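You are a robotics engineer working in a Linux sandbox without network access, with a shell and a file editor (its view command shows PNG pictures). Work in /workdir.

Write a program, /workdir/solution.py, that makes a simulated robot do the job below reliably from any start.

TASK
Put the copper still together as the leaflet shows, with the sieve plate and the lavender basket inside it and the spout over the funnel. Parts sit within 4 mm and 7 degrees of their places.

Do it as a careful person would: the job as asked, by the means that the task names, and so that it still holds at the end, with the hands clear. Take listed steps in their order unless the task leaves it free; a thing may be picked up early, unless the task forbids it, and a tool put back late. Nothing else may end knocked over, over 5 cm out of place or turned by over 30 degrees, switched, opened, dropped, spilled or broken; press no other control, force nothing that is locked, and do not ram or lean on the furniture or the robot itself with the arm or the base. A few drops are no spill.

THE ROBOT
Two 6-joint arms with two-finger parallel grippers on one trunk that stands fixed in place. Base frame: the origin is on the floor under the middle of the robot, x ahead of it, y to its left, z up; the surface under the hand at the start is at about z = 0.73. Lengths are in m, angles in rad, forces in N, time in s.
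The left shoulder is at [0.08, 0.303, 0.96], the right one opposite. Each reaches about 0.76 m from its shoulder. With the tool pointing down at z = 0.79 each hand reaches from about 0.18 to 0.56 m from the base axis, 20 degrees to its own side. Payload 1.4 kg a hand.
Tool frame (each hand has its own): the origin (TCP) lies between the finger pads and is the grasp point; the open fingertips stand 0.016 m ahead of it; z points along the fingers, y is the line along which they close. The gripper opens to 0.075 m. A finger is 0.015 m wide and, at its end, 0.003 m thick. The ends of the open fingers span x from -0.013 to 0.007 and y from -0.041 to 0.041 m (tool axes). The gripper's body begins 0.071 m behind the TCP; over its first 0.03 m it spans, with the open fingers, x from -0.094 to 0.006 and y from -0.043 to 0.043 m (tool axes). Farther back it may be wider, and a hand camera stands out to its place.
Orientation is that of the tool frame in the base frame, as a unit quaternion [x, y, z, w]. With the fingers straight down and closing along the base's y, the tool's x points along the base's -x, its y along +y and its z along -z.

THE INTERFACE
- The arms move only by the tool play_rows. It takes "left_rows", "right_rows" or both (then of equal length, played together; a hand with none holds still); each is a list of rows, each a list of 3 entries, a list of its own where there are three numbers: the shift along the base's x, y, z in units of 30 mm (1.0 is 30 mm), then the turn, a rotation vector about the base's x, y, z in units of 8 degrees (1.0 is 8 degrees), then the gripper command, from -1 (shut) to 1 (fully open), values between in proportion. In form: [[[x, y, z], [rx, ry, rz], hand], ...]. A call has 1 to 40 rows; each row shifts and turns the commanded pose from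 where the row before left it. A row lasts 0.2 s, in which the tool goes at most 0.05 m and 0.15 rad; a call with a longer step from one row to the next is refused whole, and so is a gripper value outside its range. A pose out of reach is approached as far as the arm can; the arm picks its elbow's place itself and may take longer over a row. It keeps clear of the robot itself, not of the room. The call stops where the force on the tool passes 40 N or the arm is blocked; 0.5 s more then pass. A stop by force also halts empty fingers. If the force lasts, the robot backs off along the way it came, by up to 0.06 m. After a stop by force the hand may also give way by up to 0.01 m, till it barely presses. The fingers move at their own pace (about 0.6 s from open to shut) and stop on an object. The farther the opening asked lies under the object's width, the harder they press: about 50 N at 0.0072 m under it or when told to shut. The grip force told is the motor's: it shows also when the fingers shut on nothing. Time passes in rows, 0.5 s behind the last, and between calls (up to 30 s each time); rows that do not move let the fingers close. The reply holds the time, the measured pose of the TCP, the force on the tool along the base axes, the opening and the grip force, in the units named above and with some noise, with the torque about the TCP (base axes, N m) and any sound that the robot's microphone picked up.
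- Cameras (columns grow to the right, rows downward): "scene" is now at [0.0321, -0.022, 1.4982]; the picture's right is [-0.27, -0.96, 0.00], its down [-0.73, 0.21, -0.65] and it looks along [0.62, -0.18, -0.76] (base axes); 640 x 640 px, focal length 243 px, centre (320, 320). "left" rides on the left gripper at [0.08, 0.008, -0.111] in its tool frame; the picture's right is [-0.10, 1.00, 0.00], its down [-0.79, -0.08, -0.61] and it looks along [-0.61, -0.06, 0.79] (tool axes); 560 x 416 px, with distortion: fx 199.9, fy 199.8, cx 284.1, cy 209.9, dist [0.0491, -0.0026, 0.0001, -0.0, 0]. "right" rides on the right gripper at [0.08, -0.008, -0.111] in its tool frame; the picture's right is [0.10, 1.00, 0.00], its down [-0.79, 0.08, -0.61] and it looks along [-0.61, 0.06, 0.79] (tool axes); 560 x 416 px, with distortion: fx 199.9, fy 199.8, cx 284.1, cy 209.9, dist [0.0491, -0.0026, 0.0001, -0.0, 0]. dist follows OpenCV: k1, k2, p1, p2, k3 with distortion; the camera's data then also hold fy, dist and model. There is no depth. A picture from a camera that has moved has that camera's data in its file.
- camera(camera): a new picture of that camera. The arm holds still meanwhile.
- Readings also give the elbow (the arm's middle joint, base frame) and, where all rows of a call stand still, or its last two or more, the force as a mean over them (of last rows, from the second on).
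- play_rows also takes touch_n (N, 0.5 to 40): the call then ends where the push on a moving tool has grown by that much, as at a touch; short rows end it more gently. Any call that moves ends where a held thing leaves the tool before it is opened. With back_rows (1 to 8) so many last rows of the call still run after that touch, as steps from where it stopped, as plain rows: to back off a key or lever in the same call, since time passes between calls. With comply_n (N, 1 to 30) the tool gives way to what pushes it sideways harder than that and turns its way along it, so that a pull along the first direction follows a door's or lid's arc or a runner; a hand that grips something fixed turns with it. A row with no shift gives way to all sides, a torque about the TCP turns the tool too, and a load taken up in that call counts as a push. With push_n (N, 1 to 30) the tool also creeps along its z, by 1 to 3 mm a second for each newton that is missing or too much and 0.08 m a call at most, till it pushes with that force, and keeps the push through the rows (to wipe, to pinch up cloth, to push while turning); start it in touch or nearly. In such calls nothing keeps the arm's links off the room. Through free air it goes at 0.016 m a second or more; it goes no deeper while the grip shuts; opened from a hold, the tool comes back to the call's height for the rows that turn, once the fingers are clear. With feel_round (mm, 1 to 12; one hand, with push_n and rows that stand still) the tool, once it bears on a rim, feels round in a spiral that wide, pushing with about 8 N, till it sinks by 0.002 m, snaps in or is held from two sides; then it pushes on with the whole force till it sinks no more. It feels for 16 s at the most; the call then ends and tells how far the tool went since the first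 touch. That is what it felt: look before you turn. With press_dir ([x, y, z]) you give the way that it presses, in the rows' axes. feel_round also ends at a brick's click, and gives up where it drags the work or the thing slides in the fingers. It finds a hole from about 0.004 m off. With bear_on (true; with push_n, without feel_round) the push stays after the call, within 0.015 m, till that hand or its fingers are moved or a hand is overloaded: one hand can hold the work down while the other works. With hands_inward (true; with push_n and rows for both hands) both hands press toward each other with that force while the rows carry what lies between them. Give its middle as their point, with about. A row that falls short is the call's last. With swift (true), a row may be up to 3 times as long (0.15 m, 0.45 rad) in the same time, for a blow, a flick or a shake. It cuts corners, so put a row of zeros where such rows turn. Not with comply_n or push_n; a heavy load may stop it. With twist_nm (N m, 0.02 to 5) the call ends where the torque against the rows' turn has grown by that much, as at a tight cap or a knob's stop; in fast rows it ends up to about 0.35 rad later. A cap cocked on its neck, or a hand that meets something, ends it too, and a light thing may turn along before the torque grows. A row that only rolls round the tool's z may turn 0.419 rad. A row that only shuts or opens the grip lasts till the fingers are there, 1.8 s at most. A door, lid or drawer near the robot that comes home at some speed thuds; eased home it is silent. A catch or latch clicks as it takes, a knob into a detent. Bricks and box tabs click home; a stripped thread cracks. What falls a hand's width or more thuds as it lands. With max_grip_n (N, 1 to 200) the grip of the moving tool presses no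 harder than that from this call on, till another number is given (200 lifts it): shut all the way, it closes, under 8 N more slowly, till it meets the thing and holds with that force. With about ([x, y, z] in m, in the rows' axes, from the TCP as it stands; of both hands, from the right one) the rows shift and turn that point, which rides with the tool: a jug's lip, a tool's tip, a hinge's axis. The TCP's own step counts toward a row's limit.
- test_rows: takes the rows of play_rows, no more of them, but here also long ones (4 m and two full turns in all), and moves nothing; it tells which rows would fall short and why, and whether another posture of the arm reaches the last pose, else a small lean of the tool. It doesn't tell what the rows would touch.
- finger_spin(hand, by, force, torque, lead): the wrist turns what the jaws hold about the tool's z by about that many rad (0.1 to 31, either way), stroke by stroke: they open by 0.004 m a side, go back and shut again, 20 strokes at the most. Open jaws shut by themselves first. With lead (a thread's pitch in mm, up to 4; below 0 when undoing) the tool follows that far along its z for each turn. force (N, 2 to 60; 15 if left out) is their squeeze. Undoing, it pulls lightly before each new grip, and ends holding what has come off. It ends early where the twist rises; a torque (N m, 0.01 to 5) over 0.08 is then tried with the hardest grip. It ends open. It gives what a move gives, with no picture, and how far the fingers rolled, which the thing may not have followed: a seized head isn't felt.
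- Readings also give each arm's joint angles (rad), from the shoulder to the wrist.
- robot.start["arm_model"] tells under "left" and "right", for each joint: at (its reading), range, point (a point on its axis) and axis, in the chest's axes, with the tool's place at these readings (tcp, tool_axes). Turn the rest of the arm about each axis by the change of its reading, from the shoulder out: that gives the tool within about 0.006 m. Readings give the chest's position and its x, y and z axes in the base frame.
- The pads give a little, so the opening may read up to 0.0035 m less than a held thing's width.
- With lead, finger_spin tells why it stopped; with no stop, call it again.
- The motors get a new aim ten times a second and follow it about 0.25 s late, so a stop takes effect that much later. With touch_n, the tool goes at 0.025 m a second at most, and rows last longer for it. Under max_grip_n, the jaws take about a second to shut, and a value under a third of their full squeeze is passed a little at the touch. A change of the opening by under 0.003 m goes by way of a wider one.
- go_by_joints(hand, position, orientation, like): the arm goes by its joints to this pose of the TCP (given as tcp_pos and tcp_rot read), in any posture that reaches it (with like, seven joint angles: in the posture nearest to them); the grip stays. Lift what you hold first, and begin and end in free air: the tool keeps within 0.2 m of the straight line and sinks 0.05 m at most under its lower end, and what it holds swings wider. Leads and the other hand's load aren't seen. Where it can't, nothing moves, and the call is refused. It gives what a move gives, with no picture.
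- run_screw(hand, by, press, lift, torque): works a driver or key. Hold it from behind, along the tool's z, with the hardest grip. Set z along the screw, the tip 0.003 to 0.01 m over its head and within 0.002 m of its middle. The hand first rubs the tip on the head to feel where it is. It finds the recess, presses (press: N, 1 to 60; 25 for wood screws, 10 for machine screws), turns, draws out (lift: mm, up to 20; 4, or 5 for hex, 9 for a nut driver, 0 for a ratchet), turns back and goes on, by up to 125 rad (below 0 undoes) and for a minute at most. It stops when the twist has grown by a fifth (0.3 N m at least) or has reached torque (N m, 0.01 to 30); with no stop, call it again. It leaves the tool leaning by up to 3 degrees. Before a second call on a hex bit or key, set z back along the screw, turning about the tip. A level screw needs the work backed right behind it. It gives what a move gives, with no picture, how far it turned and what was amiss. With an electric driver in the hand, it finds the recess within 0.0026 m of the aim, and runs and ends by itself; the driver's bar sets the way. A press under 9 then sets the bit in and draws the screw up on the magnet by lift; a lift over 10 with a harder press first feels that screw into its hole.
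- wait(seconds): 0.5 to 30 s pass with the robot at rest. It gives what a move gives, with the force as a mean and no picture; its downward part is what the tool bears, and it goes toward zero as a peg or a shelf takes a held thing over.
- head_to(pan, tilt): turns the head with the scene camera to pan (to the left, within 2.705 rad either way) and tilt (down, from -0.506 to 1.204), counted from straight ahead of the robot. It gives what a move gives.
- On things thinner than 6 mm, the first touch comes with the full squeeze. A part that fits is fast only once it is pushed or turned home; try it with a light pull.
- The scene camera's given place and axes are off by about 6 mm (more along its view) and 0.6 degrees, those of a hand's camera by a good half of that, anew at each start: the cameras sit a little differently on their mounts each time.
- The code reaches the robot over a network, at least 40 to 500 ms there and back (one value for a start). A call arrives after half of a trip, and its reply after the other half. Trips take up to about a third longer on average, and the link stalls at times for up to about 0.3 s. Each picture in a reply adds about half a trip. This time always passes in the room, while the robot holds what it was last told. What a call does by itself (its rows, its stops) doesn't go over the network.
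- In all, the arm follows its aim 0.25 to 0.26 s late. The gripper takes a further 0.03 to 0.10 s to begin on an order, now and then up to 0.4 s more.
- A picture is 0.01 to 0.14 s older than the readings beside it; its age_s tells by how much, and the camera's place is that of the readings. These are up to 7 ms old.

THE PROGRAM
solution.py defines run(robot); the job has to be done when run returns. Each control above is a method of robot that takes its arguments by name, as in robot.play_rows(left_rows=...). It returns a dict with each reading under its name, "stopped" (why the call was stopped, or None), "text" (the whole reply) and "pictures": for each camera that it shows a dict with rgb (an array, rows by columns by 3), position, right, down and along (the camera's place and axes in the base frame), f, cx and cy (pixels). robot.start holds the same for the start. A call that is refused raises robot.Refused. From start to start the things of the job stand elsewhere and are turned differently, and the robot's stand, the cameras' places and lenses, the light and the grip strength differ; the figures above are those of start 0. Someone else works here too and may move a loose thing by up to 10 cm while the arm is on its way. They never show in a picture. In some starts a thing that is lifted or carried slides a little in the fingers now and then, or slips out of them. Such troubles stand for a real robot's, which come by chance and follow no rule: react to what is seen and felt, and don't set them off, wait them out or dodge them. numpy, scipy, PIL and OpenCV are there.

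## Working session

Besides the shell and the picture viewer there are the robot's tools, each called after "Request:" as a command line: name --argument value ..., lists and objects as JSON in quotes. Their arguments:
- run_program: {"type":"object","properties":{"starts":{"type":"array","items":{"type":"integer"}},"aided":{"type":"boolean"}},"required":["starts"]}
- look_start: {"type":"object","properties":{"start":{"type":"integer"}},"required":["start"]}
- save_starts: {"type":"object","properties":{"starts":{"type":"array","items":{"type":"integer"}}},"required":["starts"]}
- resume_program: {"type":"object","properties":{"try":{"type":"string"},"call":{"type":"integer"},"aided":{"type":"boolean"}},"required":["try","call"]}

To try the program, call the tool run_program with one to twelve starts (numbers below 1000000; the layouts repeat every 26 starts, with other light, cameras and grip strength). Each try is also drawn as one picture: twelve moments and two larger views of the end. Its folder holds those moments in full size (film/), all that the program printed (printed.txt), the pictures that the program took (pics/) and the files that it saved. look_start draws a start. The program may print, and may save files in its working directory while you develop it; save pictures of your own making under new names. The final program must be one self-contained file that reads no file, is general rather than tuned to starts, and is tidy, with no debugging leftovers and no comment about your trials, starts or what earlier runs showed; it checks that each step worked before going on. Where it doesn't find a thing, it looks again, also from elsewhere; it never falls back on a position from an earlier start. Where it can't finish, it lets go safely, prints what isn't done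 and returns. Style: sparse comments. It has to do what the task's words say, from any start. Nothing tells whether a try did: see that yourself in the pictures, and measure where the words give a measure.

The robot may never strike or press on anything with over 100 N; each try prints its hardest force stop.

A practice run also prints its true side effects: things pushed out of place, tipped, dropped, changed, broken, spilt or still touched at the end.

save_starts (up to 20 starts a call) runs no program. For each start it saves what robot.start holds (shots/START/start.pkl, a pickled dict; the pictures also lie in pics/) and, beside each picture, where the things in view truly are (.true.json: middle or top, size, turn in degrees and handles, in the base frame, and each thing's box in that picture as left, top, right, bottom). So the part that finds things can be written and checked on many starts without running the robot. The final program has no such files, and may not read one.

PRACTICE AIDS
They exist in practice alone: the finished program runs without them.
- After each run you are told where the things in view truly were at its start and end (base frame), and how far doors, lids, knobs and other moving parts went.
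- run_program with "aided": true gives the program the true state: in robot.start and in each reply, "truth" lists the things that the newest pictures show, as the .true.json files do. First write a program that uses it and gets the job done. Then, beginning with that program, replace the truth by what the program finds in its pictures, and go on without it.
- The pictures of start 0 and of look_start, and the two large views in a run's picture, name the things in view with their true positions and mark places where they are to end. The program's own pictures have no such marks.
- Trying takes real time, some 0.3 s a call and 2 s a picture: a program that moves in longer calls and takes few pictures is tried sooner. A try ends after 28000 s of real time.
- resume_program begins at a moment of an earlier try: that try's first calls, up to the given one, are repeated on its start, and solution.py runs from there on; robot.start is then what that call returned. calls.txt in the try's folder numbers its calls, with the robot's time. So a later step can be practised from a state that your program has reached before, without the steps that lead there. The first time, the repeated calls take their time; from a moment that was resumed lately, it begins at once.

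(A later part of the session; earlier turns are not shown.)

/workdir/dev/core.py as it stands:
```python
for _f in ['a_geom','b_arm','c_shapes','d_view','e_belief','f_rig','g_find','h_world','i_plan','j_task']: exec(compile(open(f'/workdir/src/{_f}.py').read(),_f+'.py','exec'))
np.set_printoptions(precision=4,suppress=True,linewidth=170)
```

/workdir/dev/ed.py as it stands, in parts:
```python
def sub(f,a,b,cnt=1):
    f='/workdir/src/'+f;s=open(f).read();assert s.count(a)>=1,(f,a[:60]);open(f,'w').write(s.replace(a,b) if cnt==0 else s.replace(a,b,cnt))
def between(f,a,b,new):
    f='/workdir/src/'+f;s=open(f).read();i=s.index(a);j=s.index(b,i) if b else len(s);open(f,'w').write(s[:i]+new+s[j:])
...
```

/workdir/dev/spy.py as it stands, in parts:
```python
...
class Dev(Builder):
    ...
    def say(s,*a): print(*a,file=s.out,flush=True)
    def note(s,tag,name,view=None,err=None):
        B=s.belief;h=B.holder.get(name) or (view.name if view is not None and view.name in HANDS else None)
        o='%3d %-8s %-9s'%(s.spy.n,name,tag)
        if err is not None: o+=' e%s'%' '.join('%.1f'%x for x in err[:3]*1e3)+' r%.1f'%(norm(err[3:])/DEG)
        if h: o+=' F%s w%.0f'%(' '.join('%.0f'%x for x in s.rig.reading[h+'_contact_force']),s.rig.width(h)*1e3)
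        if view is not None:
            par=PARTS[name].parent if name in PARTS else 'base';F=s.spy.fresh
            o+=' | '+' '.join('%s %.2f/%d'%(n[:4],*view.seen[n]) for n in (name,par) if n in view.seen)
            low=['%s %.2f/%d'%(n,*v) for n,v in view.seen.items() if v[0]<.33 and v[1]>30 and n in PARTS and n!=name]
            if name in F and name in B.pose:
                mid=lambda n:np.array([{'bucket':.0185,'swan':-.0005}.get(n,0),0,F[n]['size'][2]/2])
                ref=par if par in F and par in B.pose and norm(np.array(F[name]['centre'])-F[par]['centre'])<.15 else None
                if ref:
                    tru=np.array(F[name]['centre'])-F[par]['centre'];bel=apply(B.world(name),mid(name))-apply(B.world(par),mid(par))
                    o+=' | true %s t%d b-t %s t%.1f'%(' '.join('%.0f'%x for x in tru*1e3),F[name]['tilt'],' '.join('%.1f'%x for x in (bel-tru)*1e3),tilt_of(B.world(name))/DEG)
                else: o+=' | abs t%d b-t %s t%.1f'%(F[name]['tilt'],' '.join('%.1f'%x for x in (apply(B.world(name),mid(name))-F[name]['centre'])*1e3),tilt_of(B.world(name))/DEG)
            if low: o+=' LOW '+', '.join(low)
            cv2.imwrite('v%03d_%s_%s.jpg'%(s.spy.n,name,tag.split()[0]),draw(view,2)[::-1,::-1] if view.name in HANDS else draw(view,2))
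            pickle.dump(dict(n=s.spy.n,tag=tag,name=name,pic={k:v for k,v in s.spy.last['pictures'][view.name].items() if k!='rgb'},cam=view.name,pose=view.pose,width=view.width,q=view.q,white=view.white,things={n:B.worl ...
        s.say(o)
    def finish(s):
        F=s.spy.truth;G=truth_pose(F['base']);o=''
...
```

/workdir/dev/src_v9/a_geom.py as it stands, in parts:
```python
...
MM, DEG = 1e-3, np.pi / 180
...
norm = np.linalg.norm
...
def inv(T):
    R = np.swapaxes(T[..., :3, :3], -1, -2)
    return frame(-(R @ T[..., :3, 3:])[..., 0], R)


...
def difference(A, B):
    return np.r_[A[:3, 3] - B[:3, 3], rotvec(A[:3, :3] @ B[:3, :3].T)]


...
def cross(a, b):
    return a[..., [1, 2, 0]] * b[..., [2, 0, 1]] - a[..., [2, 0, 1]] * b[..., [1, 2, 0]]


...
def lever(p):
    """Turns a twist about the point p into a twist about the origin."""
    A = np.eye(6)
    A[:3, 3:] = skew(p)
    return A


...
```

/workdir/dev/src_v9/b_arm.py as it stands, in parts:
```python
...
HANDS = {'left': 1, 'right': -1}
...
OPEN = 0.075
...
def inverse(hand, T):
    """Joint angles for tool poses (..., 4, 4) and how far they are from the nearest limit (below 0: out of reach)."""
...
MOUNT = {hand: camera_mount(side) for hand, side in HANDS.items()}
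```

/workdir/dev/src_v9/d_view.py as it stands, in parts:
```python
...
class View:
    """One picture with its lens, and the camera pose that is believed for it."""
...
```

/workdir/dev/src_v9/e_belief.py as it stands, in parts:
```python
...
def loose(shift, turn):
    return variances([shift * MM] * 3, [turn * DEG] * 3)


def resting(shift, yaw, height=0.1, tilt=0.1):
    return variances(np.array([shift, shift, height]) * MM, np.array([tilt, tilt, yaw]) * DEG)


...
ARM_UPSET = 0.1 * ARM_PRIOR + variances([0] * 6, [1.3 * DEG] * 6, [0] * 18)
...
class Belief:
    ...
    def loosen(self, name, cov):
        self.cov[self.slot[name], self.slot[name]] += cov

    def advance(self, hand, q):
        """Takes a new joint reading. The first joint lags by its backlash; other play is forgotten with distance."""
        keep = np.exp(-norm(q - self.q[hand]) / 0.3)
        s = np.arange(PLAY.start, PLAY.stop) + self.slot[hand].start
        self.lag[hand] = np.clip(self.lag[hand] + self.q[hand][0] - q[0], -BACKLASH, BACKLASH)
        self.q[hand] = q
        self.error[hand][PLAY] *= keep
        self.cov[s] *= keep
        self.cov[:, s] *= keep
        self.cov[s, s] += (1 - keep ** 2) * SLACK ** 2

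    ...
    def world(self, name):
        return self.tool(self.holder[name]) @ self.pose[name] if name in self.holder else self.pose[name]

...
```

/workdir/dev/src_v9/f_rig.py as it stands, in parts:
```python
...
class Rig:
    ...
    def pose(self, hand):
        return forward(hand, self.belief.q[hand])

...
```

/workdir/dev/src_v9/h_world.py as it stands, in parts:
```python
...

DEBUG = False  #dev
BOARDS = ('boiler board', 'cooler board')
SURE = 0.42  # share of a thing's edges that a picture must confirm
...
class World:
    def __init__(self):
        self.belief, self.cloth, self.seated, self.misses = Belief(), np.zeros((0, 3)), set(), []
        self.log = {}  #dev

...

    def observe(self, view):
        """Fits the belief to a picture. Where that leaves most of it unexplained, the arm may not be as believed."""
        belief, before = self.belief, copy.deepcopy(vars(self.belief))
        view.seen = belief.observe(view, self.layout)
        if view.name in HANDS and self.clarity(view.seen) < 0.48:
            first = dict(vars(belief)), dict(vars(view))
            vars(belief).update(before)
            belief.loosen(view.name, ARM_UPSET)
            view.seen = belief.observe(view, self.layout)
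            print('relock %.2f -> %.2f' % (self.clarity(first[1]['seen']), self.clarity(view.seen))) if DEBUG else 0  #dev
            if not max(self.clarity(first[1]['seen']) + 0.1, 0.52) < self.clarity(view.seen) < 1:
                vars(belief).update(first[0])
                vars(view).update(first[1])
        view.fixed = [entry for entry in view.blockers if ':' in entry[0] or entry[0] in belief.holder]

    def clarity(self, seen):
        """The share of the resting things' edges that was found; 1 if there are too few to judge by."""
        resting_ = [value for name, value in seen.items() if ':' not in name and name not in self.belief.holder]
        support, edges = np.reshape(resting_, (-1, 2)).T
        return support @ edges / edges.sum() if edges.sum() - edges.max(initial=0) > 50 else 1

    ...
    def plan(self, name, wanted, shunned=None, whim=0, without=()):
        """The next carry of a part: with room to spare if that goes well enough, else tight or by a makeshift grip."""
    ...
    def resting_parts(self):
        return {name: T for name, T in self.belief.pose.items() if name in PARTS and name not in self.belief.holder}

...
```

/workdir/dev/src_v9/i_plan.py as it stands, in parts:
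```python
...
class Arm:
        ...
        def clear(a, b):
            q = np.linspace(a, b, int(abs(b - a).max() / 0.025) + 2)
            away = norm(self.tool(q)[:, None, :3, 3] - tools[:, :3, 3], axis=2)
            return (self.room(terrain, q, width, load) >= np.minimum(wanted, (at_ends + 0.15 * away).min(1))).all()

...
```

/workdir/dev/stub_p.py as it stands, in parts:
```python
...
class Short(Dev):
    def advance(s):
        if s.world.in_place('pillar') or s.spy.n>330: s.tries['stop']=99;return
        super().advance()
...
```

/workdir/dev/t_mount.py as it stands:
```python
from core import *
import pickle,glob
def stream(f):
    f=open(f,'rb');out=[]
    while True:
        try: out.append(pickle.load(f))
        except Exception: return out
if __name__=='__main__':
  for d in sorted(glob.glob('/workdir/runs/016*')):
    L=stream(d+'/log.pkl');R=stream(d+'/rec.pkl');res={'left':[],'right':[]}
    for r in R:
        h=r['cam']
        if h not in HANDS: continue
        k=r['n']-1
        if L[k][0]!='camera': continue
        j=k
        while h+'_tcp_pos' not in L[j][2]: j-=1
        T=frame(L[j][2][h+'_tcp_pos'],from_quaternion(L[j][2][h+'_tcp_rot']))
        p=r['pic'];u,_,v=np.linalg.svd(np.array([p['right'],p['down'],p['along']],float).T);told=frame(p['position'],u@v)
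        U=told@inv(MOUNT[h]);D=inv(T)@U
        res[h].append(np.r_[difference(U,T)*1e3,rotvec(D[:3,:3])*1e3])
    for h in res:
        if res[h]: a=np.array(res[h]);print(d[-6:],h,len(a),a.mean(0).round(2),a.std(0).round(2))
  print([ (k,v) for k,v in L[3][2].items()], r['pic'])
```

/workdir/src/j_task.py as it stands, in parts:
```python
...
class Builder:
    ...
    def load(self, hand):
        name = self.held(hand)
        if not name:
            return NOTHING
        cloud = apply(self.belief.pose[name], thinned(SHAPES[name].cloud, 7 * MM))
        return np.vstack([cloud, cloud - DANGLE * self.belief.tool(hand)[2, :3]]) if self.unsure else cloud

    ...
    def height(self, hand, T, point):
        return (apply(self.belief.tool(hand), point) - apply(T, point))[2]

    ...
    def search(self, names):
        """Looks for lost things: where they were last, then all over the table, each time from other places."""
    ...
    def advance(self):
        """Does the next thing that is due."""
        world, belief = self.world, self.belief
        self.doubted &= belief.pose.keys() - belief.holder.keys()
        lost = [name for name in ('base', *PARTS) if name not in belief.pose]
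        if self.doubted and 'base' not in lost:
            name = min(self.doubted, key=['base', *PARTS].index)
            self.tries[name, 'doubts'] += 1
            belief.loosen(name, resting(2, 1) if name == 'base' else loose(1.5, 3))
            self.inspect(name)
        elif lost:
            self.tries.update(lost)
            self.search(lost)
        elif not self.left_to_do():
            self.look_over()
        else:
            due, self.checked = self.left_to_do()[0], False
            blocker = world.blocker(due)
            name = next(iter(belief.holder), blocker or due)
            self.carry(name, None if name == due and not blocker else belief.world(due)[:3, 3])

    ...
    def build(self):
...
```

```bash
cd /workdir/dev; export OMP_NUM_THREADS=1 OPENBLAS_NUM_THREADS=1; cat > replay.py <<'E'
"""replays the pictures of an unlogged run through the program, with ideal moves: replay.py run last_picture"""
from spy import *
import glob,json,sys,os
class Fake:
    class Refused(Exception): pass
    def __init__(s,run):
        s.files=sorted((f for f in glob.glob(f'/workdir/runs/{run}/pics/*.png') if '/000_' not in f),key=lambda f:int(f.split('/')[-1].split('_')[0]));s.k=0
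        s.start=pickle.load(open('/workdir/runs/032_start78/start.pkl','rb'));s.start.pop('truth')
    def peek(s):
        f=s.files[s.k];p=json.load(open(f[:-3]+'json'));p['rgb']=cv2.imread(f)[...,::-1];n,c=f.split('/')[-1][:-4].split('_');return int(n),c,p
class Done(Exception): pass
class RRig(Rig):
    def __init__(s,robot,belief,b):
        s.b=b;super().__init__(robot,belief);s.w={h:OPEN for h in HANDS}
    def width(s,h): return s.w[h]
    def push(s,h): return 0
    def play(s,hand,poses,still=2,**o):
        if len(poses): s.belief.advance(hand,inverse(hand,poses[-1])[0])
        s.w[hand]=s.opening[hand] or s.b.want
    def turn_head(s,*a): pass
    def photo(s,camera):
        n,c,p=s.b.fake.peek();s.b.fake.k+=1;s.b.spy.n=n;s.b.spy.last={'pictures':{c:p}}
        if n>s.b.until or c!=camera: print('stop',n,c,camera);raise Done
        view=View(c,p)
        if c in HANDS:
            tool=view.told@inv(MOUNT[c]);d=difference(tool,s.pose(c))
            if norm(d[:3])>.02 or norm(d[3:])>.1: s.b.say('   diverges at',n,(d*([1e3]*3+[1/DEG]*3)).round())
            s.belief.advance(c,inverse(c,tool)[0])
        view.q,view.width=dict(s.belief.q),dict(s.w);s.b.shots.append((n,view));return view
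class Replay(Dev):
    def __init__(s,run,until):
        s.fake=Fake(run);s.until=until;s.shots=[];super().__init__(s.fake);s.rig=RRig(s.fake,s.belief,s)
    def pick(s,name,grasp,plan): s.want=plan.width-.8*MM;super().pick(name,grasp,plan)
    def draw_in(s,*a): return 0
    def press(s,hand,T,point,mouth,push=0):
        n,c,p=s.fake.peek();q=s.belief.q[hand];s.belief.advance(hand,inverse(hand,View(c,p).told@inv(MOUNT[c]))[0]);gap=s.height(hand,T,point)
        if gap>5*MM: s.belief.advance(hand,q);gap=mouth
        return gap,1
    def note(s,tag,name,view=None,err=None):
        if name in s.belief.pose: tag+=' [%s]'%' '.join('%.1f'%(x/DEG) for x in cross(Z,s.belief.world(name)[:3,2])[:2])
        if name in s.belief.holder: tag+=' g[%s]'%' '.join('%.1f'%x for x in np.r_[s.belief.pose[name][:3,3]*1e3,np.arctan2(s.belief.pose[name][0,2],-s.belief.pose[name][2,2])/DEG])
        super().note(tag,name,view,err)
if __name__=='__main__':
    os.makedirs('/tmp/rp',exist_ok=True);os.chdir('/tmp/rp');os.system('rm -f /tmp/rp/*')
    b=Replay(sys.argv[1],int(sys.argv[2]))
    try: b.build()
    except Done: pass
E
time python replay.py 031_start78 290; cut -c1-170 /tmp/rp/notes.txt
```

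```text
stop 291 right right
 47 flask    plan right c3.4 lean 20 20 True [-0.0 -0.0]
 50 flask    inspect [-0.0 0.0] F-0 0 0 w52 | flas 0.76/65
 50 flask    fault 111.64 [-0.0 0.0]
 52 flask    hover [-0.0 -0.0] e-3.4 -0.3 59.7 r0.5 F-0 0 0 w52 | flas 0.80/82
 58 flask    at grasp [0.0 -0.0] e-1.4 0.4 4.8 r0.2 F-0 0 0 w52 | flas 0.80/98
 58 flask    shut 33.2 of 34.0 [0.0 -0.0] e-0.9 -0.1 0.9 r0.2
 64 flask    lifted [0.5 0.3] g[7.9 -0.3 29.0 -19.9] F-0 0 0 w33 | flas 0.76/82
 66 flask    over [0.4 0.3] g[8.0 -0.3 29.1 -20.6] e0.5 -1.5 36.6 r0.5 F-0 0 0 w33 | flas 0.79/81 base 0.77/331
 69 flask    near [-0.2 0.2] g[8.1 -0.3 29.0 -21.2] e0.9 -2.6 25.8 r0.4 F-0 0 0 w33 | flas 0.78/81 base 0.78/313
 74 flask    near [-0.1 0.1] g[8.2 -0.3 29.0 -21.5] e0.8 0.5 14.7 r0.3 F-0 0 0 w33 | flas 0.82/82 base 0.78/309
 74 flask    aligned [-0.0 0.1] g[8.2 -0.3 29.0 -21.5] e0.1 0.6 8.2 r0.2 F-0 0 0 w33
 74 flask    pressed gap 0.5 of 6.1  [-0.0 0.1] g[8.2 -0.3 29.0 -21.5] F-0 0 0 w33
 81 flask    down [-0.1 0.2] g[8.1 -0.3 29.3 -21.6] e-1.0 0.6 0.3 r0.3 F-0 0 0 w33 | flas 0.80/52 base 0.77/295
 86 flask    left [-0.2 1.4] F-0 0 0 w55 | flas 0.79/62 base 0.79/317
 88 flask    inspect [-0.2 0.8] F-0 0 0 w55 | flas 0.76/45 base 0.71/162
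 88 flask    fault 0.26 [-0.2 0.5]
 88 pillar   plan right c5.7 lean 20 20 True [0.0 0.0]
 91 pillar   inspect [0.0 0.0] F-0 0 0 w36 | pill 0.76/66 base 0.79/211
 91 pillar   fault 73.32 [0.0 0.0]
 93 pillar   hover [0.0 0.1] e0.1 -1.4 74.8 r1.5 F-0 0 0 w36 | pill 0.75/90 base 0.78/226
 99 pillar   at grasp [0.0 0.1] e0.4 -0.3 5.3 r0.9 F-0 0 0 w36 | pill 0.77/123 base 0.75/202
 99 pillar   shut 17.2 of 18.0 [0.0 0.1] e0.2 -0.1 1.2 r0.7
103 pillar   slide? 0.57 -> 0.57 [ 1.4  0.2 -1.1  0.3 -1.3 -0. ] [0.2 -0.2] g[12.4 -0.5 46.9 -19.1] F-0 0 0 w17
103 pillar   lifted [0.2 -0.2] g[12.4 -0.5 46.9 -19.1] F-0 0 0 w17 | pill 0.57/96 base 0.75/215
106 pillar   over [0.1 -0.6] g[12.4 -0.6 46.8 -19.0] e1.3 -2.1 38.8 r0.7 F-0 0 0 w17 | pill 0.58/98 base 0.77/345
108 pillar   near [-3.2 2.5] g[12.3 -0.5 46.7 -18.9] e-0.5 -2.6 33.4 r4.0 F-0 0 0 w17 | pill 0.56/99 base 0.78/332
113 pillar   near [-3.1 2.6] g[12.3 -0.5 46.6 -18.9] e-2.4 -2.2 21.9 r4.1 F-0 0 0 w17 | pill 0.60/97 base 0.78/323
113 pillar   aligned [-3.1 2.6] g[12.3 -0.5 46.6 -18.9] e-0.1 0.2 14.5 r0.1 F-0 0 0 w17
113 pillar   pressed gap 1.8 of 12.0  [-0.8 0.3] g[12.3 -0.5 46.6 -18.9] F-0 0 0 w17
127 pillar   down [-1.3 1.8] g[13.4 -0.7 47.2 -20.5] e-1.1 -0.4 0.8 r2.2 F-0 0 0 w17 | pill 0.56/66 base 0.77/310
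131 pillar   left [-0.1 3.2] F-0 0 0 w39 | pill 0.66/94 base 0.77/346
134 pillar   inspect [-0.2 3.6] F-0 0 0 w39 | pill 0.32/59 base 0.74/210
134 pillar   fault 0.96 [-0.2 3.6]
134 pillar   plan right c6.1 lean 26 30 True [-0.2 3.6]
136 pillar   inspect [-0.2 3.4] F-0 0 0 w36 | pill 0.65/79 base 0.77/346
139 pillar   inspect [0.1 -0.2] F-0 0 0 w36 | pill 0.58/62 base 0.77/266
139 pillar   fault 0.71 [-0.1 -0.1]
141 pillar   hover [-0.1 -0.1] e-2.7 4.1 64.6 r3.2 F-0 0 0 w36 | pill 0.70/104 base 0.78/310
148 pillar   at grasp [-0.0 -0.1] e-0.3 -0.9 4.7 r0.3 F-0 0 0 w36 | pill 0.63/128 base 0.76/297
148 pillar   shut 17.2 of 18.0 [-0.0 -0.1] e-0.1 -0.9 0.8 r0.2
152 pillar   lifted [0.4 1.6] g[21.5 0.1 44.8 -31.3] F-0 0 0 w17 | pill 0.69/95 base 0.38/316 LOW flask 0.10/67
155 pillar   over [-0.2 0.8] g[21.7 0.1 44.7 -31.5] e-2.2 -1.9 35.2 r1.5 F-0 0 0 w17 | pill 0.65/96 base 0.41/325 LOW flask 0.14/67
157 pillar   near [-2.4 1.6] g[21.8 0.0 44.5 -31.7] e1.7 -3.4 39.0 r3.0 F-0 0 0 w17 | pill 0.64/97 base 0.39/310 LOW flask 0.11/68
161 pillar   near [-2.4 2.3] g[21.8 0.2 44.5 -31.8] e-2.2 -1.9 22.9 r3.5 F-0 0 0 w17 | pill 0.61/96 base 0.41/315 LOW flask 0.17/70
161 pillar   aligned [-2.7 2.4] g[21.8 0.2 44.5 -31.8] e-0.1 -0.1 14.9 r0.6 F-0 0 0 w17
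161 pillar   pressed gap 12.0 of 12.0  [-2.8 2.5] g[21.8 0.2 44.5 -31.8] F-0 0 0 w17
180 pillar   near [4.1 -1.6] g[21.7 0.1 44.5 -31.6] e-0.7 4.1 33.5 r4.5 F-0 0 0 w17 | pill 0.62/96 base 0.46/328 LOW flask 0.19/69
185 pillar   near [4.2 -3.7] g[21.8 0.3 44.6 -31.7] e2.5 2.3 21.5 r5.7 F-0 0 0 w17 | pill 0.61/98 base 0.43/317 LOW flask 0.19/72
185 pillar   aligned [3.7 -3.2] g[21.8 0.3 44.6 -31.7] e0.2 -1.0 14.4 r1.2 F-0 0 0 w17
185 pillar   pressed gap 12.0 of 12.0  [3.7 -3.1] g[21.8 0.3 44.6 -31.7] F-0 0 0 w17
204 pillar   near [-2.2 -3.8] g[21.8 0.3 44.6 -31.8] e2.0 0.3 30.8 r4.4 F-0 0 0 w17 | pill 0.61/96 base 0.47/314 LOW flask 0.18/69
210 pillar   near [-2.4 -7.4] g[21.9 0.2 44.6 -32.0] e7.2 -2.6 19.4 r7.9 F-0 0 0 w17 | pill 0.66/96 base 0.47/299 LOW flask 0.26/71
210 pillar   aligned [-2.5 -6.4] g[21.9 0.2 44.6 -32.0] e2.0 -0.9 15.4 r3.3 F-0 0 0 w17
210 pillar   pressed gap 12.0 of 12.0  [-2.5 -6.3] g[21.9 0.2 44.6 -32.0] F-0 0 0 w17
228 pillar   near [3.5 0.1] g[22.2 0.2 44.5 -32.2] e-2.1 3.6 28.0 r3.7 F-0 0 0 w17 | pill 0.64/97 base 0.52/329 LOW flask 0.20/69
233 pillar   near [3.9 -3.5] g[21.8 0.2 44.5 -32.0] e3.8 3.4 19.3 r5.3 F-0 0 0 w17 | pill 0.61/97 base 0.50/313 LOW flask 0.22/72
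233 pillar   aligned [3.6 -1.9] g[21.8 0.2 44.5 -32.0] e2.4 0.3 15.2 r5.1 F-0 0 0 w17
233 pillar   pressed gap 12.0 of 12.0  [3.6 -1.9] g[21.8 0.2 44.5 -32.0] F-0 0 0 w17
   diverges at 250 [-1. -2.  0. -1. -7.  1.]
250 pillar   near [-3.9 -4.1] g[21.9 0.2 44.6 -32.0] e4.4 -6.4 34.2 r5.8 F-0 0 0 w17 | pill 0.62/97 base 0.67/303 LOW flask 0.21/70
257 pillar   near [-2.9 -6.0] g[21.6 0.2 44.6 -31.8] e5.0 -1.1 20.4 r6.8 F-0 0 0 w17 | pill 0.62/96 base 0.69/300 LOW flask 0.25/69
257 pillar   aligned [-3.0 -2.4] g[21.6 0.2 44.6 -31.8] e1.0 0.2 14.0 r4.9 F-0 0 0 w17
257 pillar   pressed gap 12.0 of 12.0  [-3.0 -2.3] g[21.6 0.2 44.6 -31.8] F-0 0 0 w17
   diverges at 274 [-1.  4. -2.  3. -8.  1.]
274 pillar   near [2.9 -8.3] g[21.9 0.1 44.6 -32.0] e6.2 7.9 32.7 r9.0 F-0 0 0 w17 | pill 0.63/95 base 0.79/304 LOW flask 0.28/70
280 pillar   near [1.8 -9.2] g[21.7 0.1 44.6 -32.0] e5.5 0.2 19.8 r9.5 F-0 0 0 w17 | pill 0.63/95 base 0.79/308
280 pillar   aligned [1.4 -7.0] g[21.7 0.1 44.6 -32.0] e2.2 -1.5 15.8 r7.2 F-0 0 0 w17
280 pillar   pressed gap 12.0 of 12.0  [1.3 -7.0] g[21.7 0.1 44.6 -32.0] F-0 0 0 w17
   diverges at 289 [-104. -399.    9.   -4.  -11.  -54.]
289 pillar   over [-7.6 -7.4] g[21.6 0.1 44.8 -31.7] e-105.2 -405.0 32.7 r52.0 F-0 0 0 w17 | pill 0.65/95
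real	1m52.610s
user	1m50.086s
sys	0m1.224s
```

```bash
cd /tmp/rp; python - <<'E'
import cv2,glob,numpy as np
fs=[glob.glob('v%03d*'%n)[0] for n in (134,139,141,148,152,155)]
ims=[cv2.resize(cv2.imread(f),(840,624),interpolation=cv2.INTER_AREA) for f in fs]
for i,f in zip(ims,fs): cv2.putText(i,f,(5,20),0,.6,(0,255,255),2)
cv2.imwrite('/workdir/pics/a.png',np.vstack([np.hstack(ims[k:k+2]) for k in (0,2,4)]))
E
```

```text
(no output)
```

View /workdir/pics/a.png

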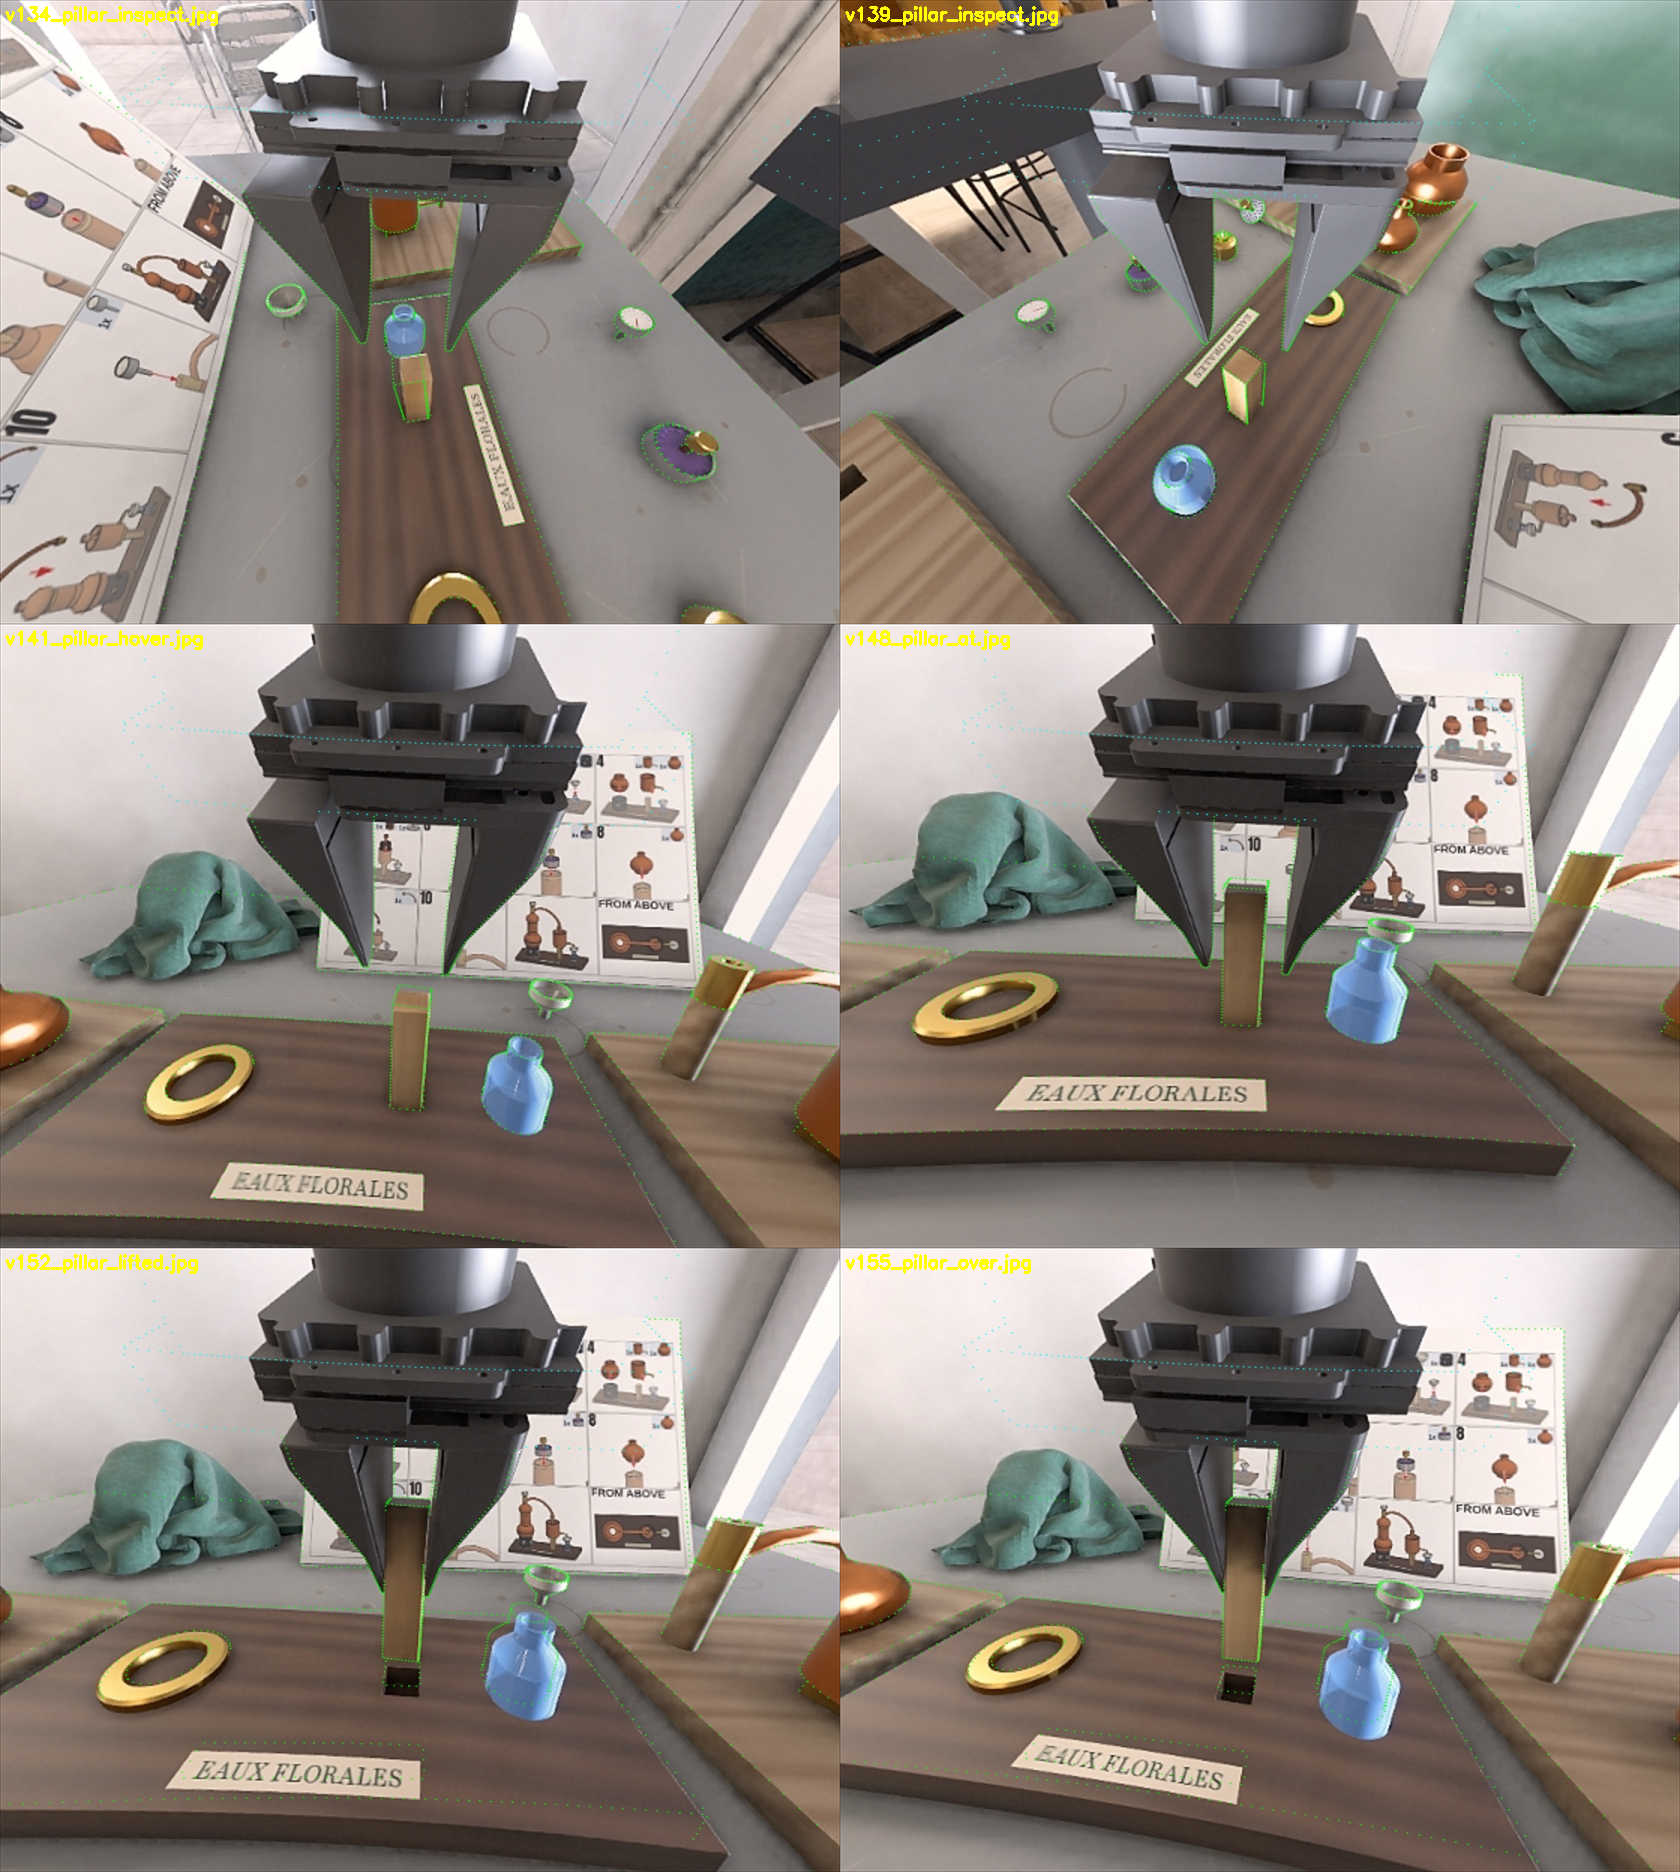

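```bash
cd /workdir; cat src/g_find.py | sed -n 1,153p | grep -n "def fit" -A32; python - <<'E'
import glob,re,numpy as np
S=[];low=[]
for f in sorted(glob.glob('/workdir/runs/02[4-9]*/notes.txt')+glob.glob('/workdir/runs/03*/notes.txt')):
    L=open(f).read().splitlines()
    for i,l in enumerate(L):
        m=re.search(r'base (\d\.\d+)/(\d+)',l)
        if m and int(m[2])>30:
            S.append((float(m[1]),int(m[2])))
            if float(m[1])<.58 and int(m[2])>80: low.append((f.split('/')[-2],l.split()[0],l.split()[1],l.split()[2],m[1],m[2]))
        if ' left ' in l and ' down ' in L[i-1]:
            n=l.split()[1];k=next((j for j in range(i,len(L)) if 'fault' in L[j] or 'LOST' in L[j]),None)
            if k and L[k+1].split()[1]==n and ' plan ' in L[k+1]:
                t=re.search(r'true (.*?) b-t (.*)',L[k-1])
                if t and 'fault' in L[k] and L[k].split()[3]!='-' and float(L[k].split()[3])<3: print(f.split('/')[-2],L[k].split()[0],n,L[k].split()[3],t[0][:50],'PICKED' if any(' shut ' in x and n in x for x in L[k:k+9]) else '')
S=np.array(S)
for a,b in((30,60),(60,100),(100,150),(150,220),(220,999)):
    s=S[(S[:,1]>=a)&(S[:,1]<b),0];print(a,b,len(s),np.percentile(s,[0,1,5,25,50]).round(2))
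print(len(low),low[:60])
E
```

```text
72:def fit(shape, T, prior, views):
73-    """Refines a pose on the edges of several views. Returns it with its support and the number of edges behind that."""
74-    total, firm = np.zeros(6), np.linalg.inv(prior)
75-    for reach, blurs in ((6, (3, 2, 1.5)), (3, (1.5, 1, 0.8)), (2, (0.8, 0.7))):
76-        outlines = [o.search(reach) for o in (Outline(view, shape, T) for view in views) if len(o)]
77-        slopes, step = [o.jacobian @ lever(apply(T, shape.centre)) for o in outlines], np.zeros(6)
78-        for blur in blurs:
79-            H, b = firm.copy(), -firm @ (total + step)
80-            for outline, J in zip(outlines, slopes):
81-                sure, miss = outline.match(J @ step, blur)
82-                H, b = H + 0.5 * (J.T * sure) @ J / blur ** 2, b + 0.5 * (J.T * sure) @ miss / blur ** 2
83-            step += np.linalg.solve(H, b)
84-        T, total = nudged(T @ frame(shape.centre), step) @ frame(-shape.centre), total + step
85-    weight = sum(o.weight.sum() for o in outlines)
86-    return T, sum(o.match(J @ step, 0.8)[0].sum() for o, J in zip(outlines, slopes)) / (weight + 10), weight
87-
88-
89-def seeds(shape, clues, places, count, tried=()):
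90-    """The most promising of these places (x, y, level, 3) for the middle of a shape."""
91-    values, shares = zip(*(c.interest(shape, places) for c in clues))
92-    score = (np.sum(np.multiply(values, shares), 0) / (np.sum(shares, 0) + 0.7)).max(2)
93-    score = cv2.GaussianBlur(score, (0, 0), 70 * shape.radius, borderType=cv2.BORDER_CONSTANT)
94-    found = []
95-    while len(found) < count and score.max() > 0:
96-        best = places[np.unravel_index(score.argmax(), score.shape)][0, :2]
97-        score[norm(places[:, :, 0, :2] - best, axis=-1) < 0.015 + min(shape.radius / 3, 0.02)] = 0
98-        if all(norm(best - spot) > 0.008 for spot in tried):
99-            found.append(best)
100-    return found
101-
102-
103-def ground_map(clues, places, worth, unexplained=True):
104-    """The mean worth of the colours that the views show at these places."""
025_start5 387 boiler 0.92 true 1 0 53 t0 b-t 0.5 0.2 0.1 t0.3 
026_start7 218 pillar 0.86 true 4 -34 32 t0 b-t 1.2 -0.3 0.1 t3.4 LOW flask 0 PICKED
026_start7 653 funnel 0.90 true 2 0 27 t0 b-t 0.5 0.3 -0.7 t3.5 
026_start7 975 helmet 0.91 true 0 -1 46 t0 b-t 0.2 0.4 -0.1 t0.3 PICKED
026_start7 1014 helmet 1.04 true 0 1 46 t0 b-t 1.0 0.1 -0.2 t0.9 
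027_start28 476 helmet 0.77 true 1 1 46 t0 b-t -0.2 -0.1 -0.2 t0.1 
027_start29 596 basket 0.75 true 1 -1 17 t0 b-t -0.7 0.3 0.1 t0.8 PICKED
027_start29 670 helmet 0.79 true 0 -1 46 t0 b-t 0.1 0.4 -0.4 t0.5 
027_start34 530 helmet 0.93 true 1 -1 46 t0 b-t -0.4 0.5 -0.5 t1.0 PICKED
027_start34 716 thermometer 1.30 true -15 -57 48 t5 b-t 0.3 0.6 -0.9 t6.2 PICKED
027_start45 820 swan 1.20 true 3 -59 8 t0 b-t -2.4 0.1 0.2 t1.3 PICKED
029_start63 484 column 1.01 true 0 -1 53 t0 b-t 1.0 -0.2 0.1 t0.3 PICKED
029_start63 698 thermometer 0.87 true -15 -57 48 t5 b-t 0.3 0.2 -1.7 t3.9 LOW coil  PICKED
029_start65 217 pillar 0.97 true -33 11 32 t0 b-t 1.8 -1.1 1.1 t4.2 LOW basket 
029_start65 541 coil 0.75 true 17 -5 18 t0 b-t 1.0 1.2 -0.3 t1.9 
029_start65 584 sieve 0.71 true 0 -1 32 t0 b-t 1.1 -0.6 0.6 t0.7 
029_start65 714 helmet 0.77 true 0 0 46 t0 b-t -0.3 0.5 -0.3 t0.9 
029_start67 629 thermometer 0.85 true 1 60 48 t0 b-t 0.6 0.0 -1.6 t4.4 
029_start69 514 helmet 0.98 true 0 -1 46 t0 b-t 0.2 0.4 -0.5 t0.3 PICKED
030_start60 523 column 0.99 true 0 -1 53 t0 b-t 0.9 0.2 0.2 t0.5 PICKED
030_start60 598 basket 0.70 true 1 -1 17 t0 b-t -0.5 0.8 0.1 t0.4 
030_start60 634 helmet 1.06 true 1 -1 46 t0 b-t -0.3 0.6 -0.5 t0.5 PICKED
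030_start60 822 thermometer 1.45 true -15 -58 48 t6 b-t -2.2 1.2 -1.7 t6.0 PICKED
030_start60 877 thermometer 0.84 true -13 -57 48 t5 b-t -1.4 0.4 -1.4 t3.8 PICKED
030_start60 916 thermometer 1.44 true -15 -57 48 t7 b-t -1.5 0.1 -1.7 t6.0 PICKED
030_start63 487 column 0.78 true 0 0 53 t0 b-t 0.9 -1.1 -0.2 t0.4 
030_start63 529 basket 0.81 true 1 -1 17 t0 b-t -0.5 0.4 0.2 t0.8 PICKED
030_start63 707 thermometer 0.78 true -14 -58 47 t0 b-t -0.1 0.0 -0.6 t1.2 LOW coil 
030_start64 762 sieve 0.74 true 0 0 32 t0 b-t 1.8 0.2 0.9 t0.5 
030_start64 880 helmet 0.71 true 1 -1 46 t0 b-t -0.5 0.5 -0.2 t0.3 
030_start71 701 helmet 0.71 true 1 1 46 t0 b-t -0.1 -0.3 0.2 t0.8 
030_start74 404 coil 0.72 true -2 18 18 t0 b-t -0.6 0.2 -0.9 t1.9 PICKED
030_start74 605 helmet 0.82 true 0 0 46 t0 b-t 0.4 -0.2 -0.7 t0.6 
30 60 50 [0.06 0.08 0.23 0.63 0.68]
60 100 100 [0.35 0.36 0.47 0.59 0.69]
100 150 265 [0.28 0.4  0.54 0.68 0.74]
150 220 773 [0.14 0.37 0.57 0.69 0.73]
220 999 1189 [0.11 0.44 0.63 0.71 0.73]
99 [('024_start16', '182', 'stove', 'inspect', '0.57', '147'), ('024_start18', '111', 'burner', 'inspect', '0.55', '156'), ('024_start18', '228', 'stove', 'over', '0.57', '226'), ('024_start18', '236', 'stove', 'near', '0.55', '222'), ('024_start18', '240', 'stove', 'near', '0.49', '194'), ('024_start18', '246', 'stove', 'down', '0.47', '185'), ('024_start18', '250', 'stove', 'left', '0.50', '191'), ('024_start18', '252', 'stove', 'inspect', '0.57', '171'), ('024_start19', '143', 'burner', 'inspect', '0.53', '158'), ('024_start19', '260', 'stove', 'search', '0.57', '159'), ('024_start22', '50', 'flask', 'near', '0.35', '81'), ('024_start23', '80', 'flask', 'over', '0.57', '192'), ('024_start23', '86', 'flask', 'near', '0.44', '191'), ('024_start23', '92', 'flask', 'down', '0.43', '181'),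 ('024_start23', '96', 'flask', 'left', '0.48', '166'), ('025_start2', '67', 'flask', 'down', '0.18', '371'), ('025_start2', '70', 'base', 'inspect', '0.17', '426'), ('025_start2', '72', 'base', 'inspect', '0.12', '241'), ('025_start2', '74', 'base', 'inspect', '0.19', '397'), ('025_start2', '91', 'base', 'inspect', '0.27', '257'), ('025_start2', '93', 'base', 'inspect', '0.46', '358'), ('025_start2', '95', 'base', 'inspect', '0.47', '361'), ('025_start2', '348', 'pillar', 'near', '0.46', '355'), ('025_start2', '354', 'pillar', 'near', '0.47', '343'), ('025_start2', '378', 'pillar', 'down', '0.50', '333'), ('025_start2', '618', 'stove', 'inspect', '0.45', '158'), ('025_start2', '620', 'stove', 'hover', '0.38', '143'), ('025_start2', '624', 'stove', 'at', '0.39', '115'), ('025_start2', '629', 'stove', 'lifted', '0.41', '133'), ('025_start2', '643', 'stove', 'down', '0.57', '217'), ('025_start25', '94', 'pillar', 'down', '0.56', '361'), ('025_start25', '118', 'burner', 'near', '0.57', '228'), ('025_start25', '122', 'burner', 'near', '0.55', '224'), ('025_start25', '128', 'burner', 'down', '0.55', '220'), ('025_start4', '242', 'flask', 'down', '0.57', '156'), ('025_start6', '297', 'stove', 'hover', '0.54', '110'), ('025_start6', '306', 'stove', 'lifted', '0.50', '107'), ('026_start2', '72', 'flask', 'inspect', '0.41', '170'), ('026_start2', '117', 'base', 'inspect', '0.56', '251'), ('026_start2', '273', 'burner', 'down', '0.57', '255'), ('026_start2', '321', 'stove', 'hover', '0.52', '117'), ('026_start2', '326', 'stove', 'at', '0.52', '95'), ('026_start2', '331', 'stove', 'lifted', '0.51', '117'), ('026_start2', '335', 'stove', 'near', '0.55', '211'), ('026_start2', '338', 'stove', 'near', '0.56', '211'), ('026_start2', '344', 'stove', 'down', '0.50', '209'), ('026_start6',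 '317', 'stove', 'lifted', '0.49', '99'), ('026_start7', '178', 'pillar', 'search', '0.28', '246'), ('026_start7', '218', 'pillar', 'inspect', '0.29', '258'), ('026_start7', '220', 'pillar', 'inspect', '0.29', '246'), ('026_start7', '305', 'burner', 'over', '0.17', '174'), ('026_start7', '307', 'base', 'inspect', '0.11', '277'), ('026_start7', '329', 'burner', 'over', '0.26', '179'), ('026_start7', '331', 'burner', 'near', '0.23', '168'), ('026_start7', '371', 'burner', 'over', '0.28', '168'), ('026_start7', '373', 'burner', 'near', '0.23', '164'), ('026_start7', '421', 'burner', 'over', '0.14', '159'), ('026_start7', '423', 'base', 'inspect', '0.19', '244'), ('026_start7', '425', 'base', 'inspect', '0.57', '290'), ('026_start7', '529', 'pillar', 'inspect', '0.29', '258')]
```

```bash
cd /workdir/dev; export OMP_NUM_THREADS=1 OPENBLAS_NUM_THREADS=1; cat > t_base.py <<'E'
from spy import *
from t_mount import stream
import glob,sys
for d in sorted(sum((glob.glob('/workdir/runs/'+p) for p in sys.argv[1:]),[])):
    if not glob.glob(d+'/rec.pkl'): continue
    last=None;pr=None
    for r in stream(d+'/rec.pkl'):
        for n in ('base',):
            t=r['truth'].get(n)
            if not t: continue
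            now=np.r_[np.array(t['centre'][:2])*1e3,t['yaw']]
            if last is not None and (norm(now[:2]-last[:2])>1.5 or abs(now[2]-last[2])>1.1): print(d.split('/')[-1],pr,'->',r['n'],r['name'],r['tag'],(now-last).round(),'%.2f/%d'%r['seen'].get('base',(0,0)))
            last=now;pr=r['n']
E
python t_base.py '01[6-9]*' '02*' '03*'
```

```text
022_start14 60 -> 63 flask near [-3. -3.  0.] 0.60/134
022_start14 73 -> 76 flask near [-1. -2.  0.] 0.64/130
025_start2 62 -> 67 flask down [-16.  -4.  -4.] 0.18/371
025_start2 67 -> 70 base inspect [-21.  -3.  -7.] 0.17/426
025_start2 329 -> 348 pillar near [5. 1. 1.] 0.46/355
```

```bash
cd /workdir/dev; export OMP_NUM_THREADS=1 OPENBLAS_NUM_THREADS=1; python - <<'E'
from ed import *
sub(B,'''    def advance(self, hand, q):''','''    def loosen_together(self, names, cov):
        """These resting things may have moved as one, by a twist about the first of them."""
        A = np.zeros((len(self.cov), 6))
        for name in names:
            A[self.slot[name]] = lever((self.pose[names[0]] - self.pose[name])[:3, 3])
        self.cov += A @ cov @ A.T

    def advance(self, hand, q):''')
between(W,'''    def observe(self, view):''','''    def clarity(self, seen):''','''    def loosen_base(self, shift, turn):
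        if 'base' in self.belief.pose:
            carried = self.seated & self.resting_parts().keys()
            self.belief.loosen_together(['base', *carried], resting(shift, turn, 0, 0))

    def observe(self, view):
        """Fits the belief to a picture. Where much stays unexplained, the arm or the base may not be as believed."""
        belief, before = self.belief, copy.deepcopy(vars(self.belief))
        view.seen = belief.observe(view, self.layout)
        clarity, (support, edges) = self.clarity(view.seen), view.seen.get('base', (0, 0))
        if view.name in HANDS and (clarity < 0.48 or support < 0.56 and edges > 100):
            best, bar = (dict(vars(belief)), dict(vars(view))), max(clarity + 0.08, 0.52)
            for upset in (lambda: belief.loosen(view.name, ARM_UPSET), lambda: self.loosen_base(7, 2.5)):
                vars(belief).update(copy.deepcopy(before))
                upset()
                view.seen = belief.observe(view, self.layout)
                self.relocks.append('%.2f>%.2f' % (clarity, self.clarity(view.seen)))  #dev
                if bar < self.clarity(view.seen) < 1:
                    best, bar = (dict(vars(belief)), dict(vars(view))), self.clarity(view.seen) + 0.01
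            vars(belief).update(best[0])
            vars(view).update(best[1])
        view.fixed = [entry for entry in view.blockers if ':' in entry[0] or entry[0] in belief.holder]

''')
sub(W,"self.log = {}  #dev","self.log, self.relocks = {}, []  #dev")
sub(W,"DEBUG = False  #dev\n","")
sub(J,"""            belief.loosen(name, resting(2, 1) if name == 'base' else loose(1.5, 3))
""","""            if name == 'base':
                world.loosen_base(3, 1)
            else:
                belief.loosen(name, loose(1.5, 3))
""")
s=open('spy.py').read()
s=s.replace("        s.say(o)\n","        if s.world.relocks: o+=' RELOCK '+' '.join(s.world.relocks);s.world.relocks.clear()\n        s.say(o)\n");open('spy.py','w').write(s)
E
cat ed.py; sed -n '/def observe/,/def clarity/p' ../src/h_world.py | tail -5; time python replay.py 031_start78 215; cut -c1-190 /tmp/rp/notes.txt | sed -n '24,$p'
```

```text
def sub(f,a,b,cnt=1):
    f='/workdir/src/'+f;s=open(f).read();assert s.count(a)>=1,(f,a[:60]);open(f,'w').write(s.replace(a,b) if cnt==0 else s.replace(a,b,cnt))
def between(f,a,b,new):
    f='/workdir/src/'+f;s=open(f).read();i=s.index(a);j=s.index(b,i) if b else len(s);open(f,'w').write(s[:i]+new+s[j:])
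J,W,P,V,B,F,R='j_task.py','h_world.py','i_plan.py','d_view.py','e_belief.py','g_find.py','f_rig.py'
            vars(belief).update(best[0])
            vars(view).update(best[1])
        view.fixed = [entry for entry in view.blockers if ':' in entry[0] or entry[0] in belief.holder]

    def clarity(self, seen):
stop 228 right right
103 pillar   lifted [0.2 -0.2] g[12.4 -0.5 46.9 -19.1] F-0 0 0 w17 | pill 0.57/96 base 0.75/215
106 pillar   over [0.1 -0.6] g[12.4 -0.6 46.8 -19.0] e1.3 -2.1 38.8 r0.7 F-0 0 0 w17 | pill 0.58/98 base 0.77/345
108 pillar   near [-3.2 2.5] g[12.3 -0.5 46.7 -18.9] e-0.5 -2.6 33.4 r4.0 F-0 0 0 w17 | pill 0.56/99 base 0.78/332
113 pillar   near [-3.1 2.6] g[12.3 -0.5 46.6 -18.9] e-2.4 -2.2 21.9 r4.1 F-0 0 0 w17 | pill 0.60/97 base 0.78/323
113 pillar   aligned [-3.1 2.6] g[12.3 -0.5 46.6 -18.9] e-0.1 0.2 14.5 r0.1 F-0 0 0 w17
113 pillar   pressed gap 1.8 of 12.0  [-0.8 0.3] g[12.3 -0.5 46.6 -18.9] F-0 0 0 w17
127 pillar   down [-1.3 1.8] g[13.4 -0.7 47.2 -20.5] e-1.1 -0.4 0.8 r2.2 F-0 0 0 w17 | pill 0.56/66 base 0.77/310
131 pillar   left [-0.1 3.2] F-0 0 0 w39 | pill 0.66/94 base 0.77/346
134 pillar   inspect [-0.2 3.6] F-0 0 0 w39 | pill 0.32/59 base 0.74/210
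134 pillar   fault 0.96 [-0.2 3.6]
134 pillar   plan right c6.1 lean 26 30 True [-0.2 3.6]
136 pillar   inspect [-0.2 3.4] F-0 0 0 w36 | pill 0.65/79 base 0.77/346
139 pillar   inspect [0.1 -0.2] F-0 0 0 w36 | pill 0.58/62 base 0.77/266
139 pillar   fault 0.71 [-0.1 -0.1]
141 pillar   hover [-0.1 -0.1] e-2.7 4.1 64.6 r3.2 F-0 0 0 w36 | pill 0.70/104 base 0.78/310
148 pillar   at grasp [-0.0 -0.1] e-0.3 -0.9 4.7 r0.3 F-0 0 0 w36 | pill 0.63/128 base 0.76/297
148 pillar   shut 17.2 of 18.0 [-0.0 -0.1] e-0.1 -0.9 0.8 r0.2
152 pillar   lifted [0.3 1.6] g[21.5 0.1 44.8 -31.3] F-0 0 0 w17 | pill 0.69/95 base 0.79/317 RELOCK 0.51>0.53 0.51>0.73
155 pillar   over [-0.2 0.9] g[21.7 0.1 44.7 -31.5] e4.0 -1.7 35.2 r1.2 F-0 0 0 w17 | pill 0.65/95 base 0.80/310
157 pillar   near [-2.4 1.6] g[21.9 0.1 44.5 -31.7] e7.8 -3.2 39.0 r3.2 F-0 0 0 w17 | pill 0.64/96 base 0.79/299
161 pillar   near [-2.5 2.4] g[21.8 0.2 44.4 -31.8] e3.8 -1.6 22.9 r3.6 F-0 0 0 w17 | pill 0.61/97 base 0.79/304
161 pillar   aligned [-2.7 2.5] g[21.8 0.2 44.4 -31.8] e1.0 -1.0 14.9 r0.7 F-0 0 0 w17
161 pillar   pressed gap 12.0 of 12.0  [-2.7 2.5] g[21.8 0.2 44.4 -31.8] F-0 0 0 w17
180 pillar   near [4.2 -0.8] g[22.0 0.1 44.2 -32.3] e4.4 4.7 33.5 r4.6 F-0 0 0 w17 | pill 0.62/97 base 0.80/316
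185 pillar   near [4.1 -3.3] g[22.0 0.3 44.4 -32.1] e7.7 2.6 21.4 r5.4 F-0 0 0 w17 | pill 0.62/96 base 0.79/311
185 pillar   aligned [3.6 -3.0] g[22.0 0.3 44.4 -32.1] e1.0 -1.1 14.3 r0.9 F-0 0 0 w17
185 pillar   pressed gap 12.0 of 12.0  [3.6 -3.0] g[22.0 0.3 44.4 -32.1] F-0 0 0 w17
204 pillar   near [-2.4 -3.6] g[21.9 0.2 44.5 -31.9] e6.5 0.9 30.7 r5.0 F-0 0 0 w17 | pill 0.61/97 base 0.80/304
210 pillar   near [-2.6 -7.4] g[22.0 0.1 44.5 -32.0] e11.8 -2.3 19.3 r8.2 F-0 0 0 w17 | pill 0.65/97 base 0.79/297
210 pillar   aligned [-2.6 -6.3] g[22.0 0.1 44.5 -32.0] e3.9 -1.4 15.3 r3.7 F-0 0 0 w17
210 pillar   pressed gap 12.0 of 12.0  [-2.6 -6.3] g[22.0 0.1 44.5 -32.0] F-0 0 0 w17
real	1m46.818s
user	1m45.375s
sys	0m1.136s
```

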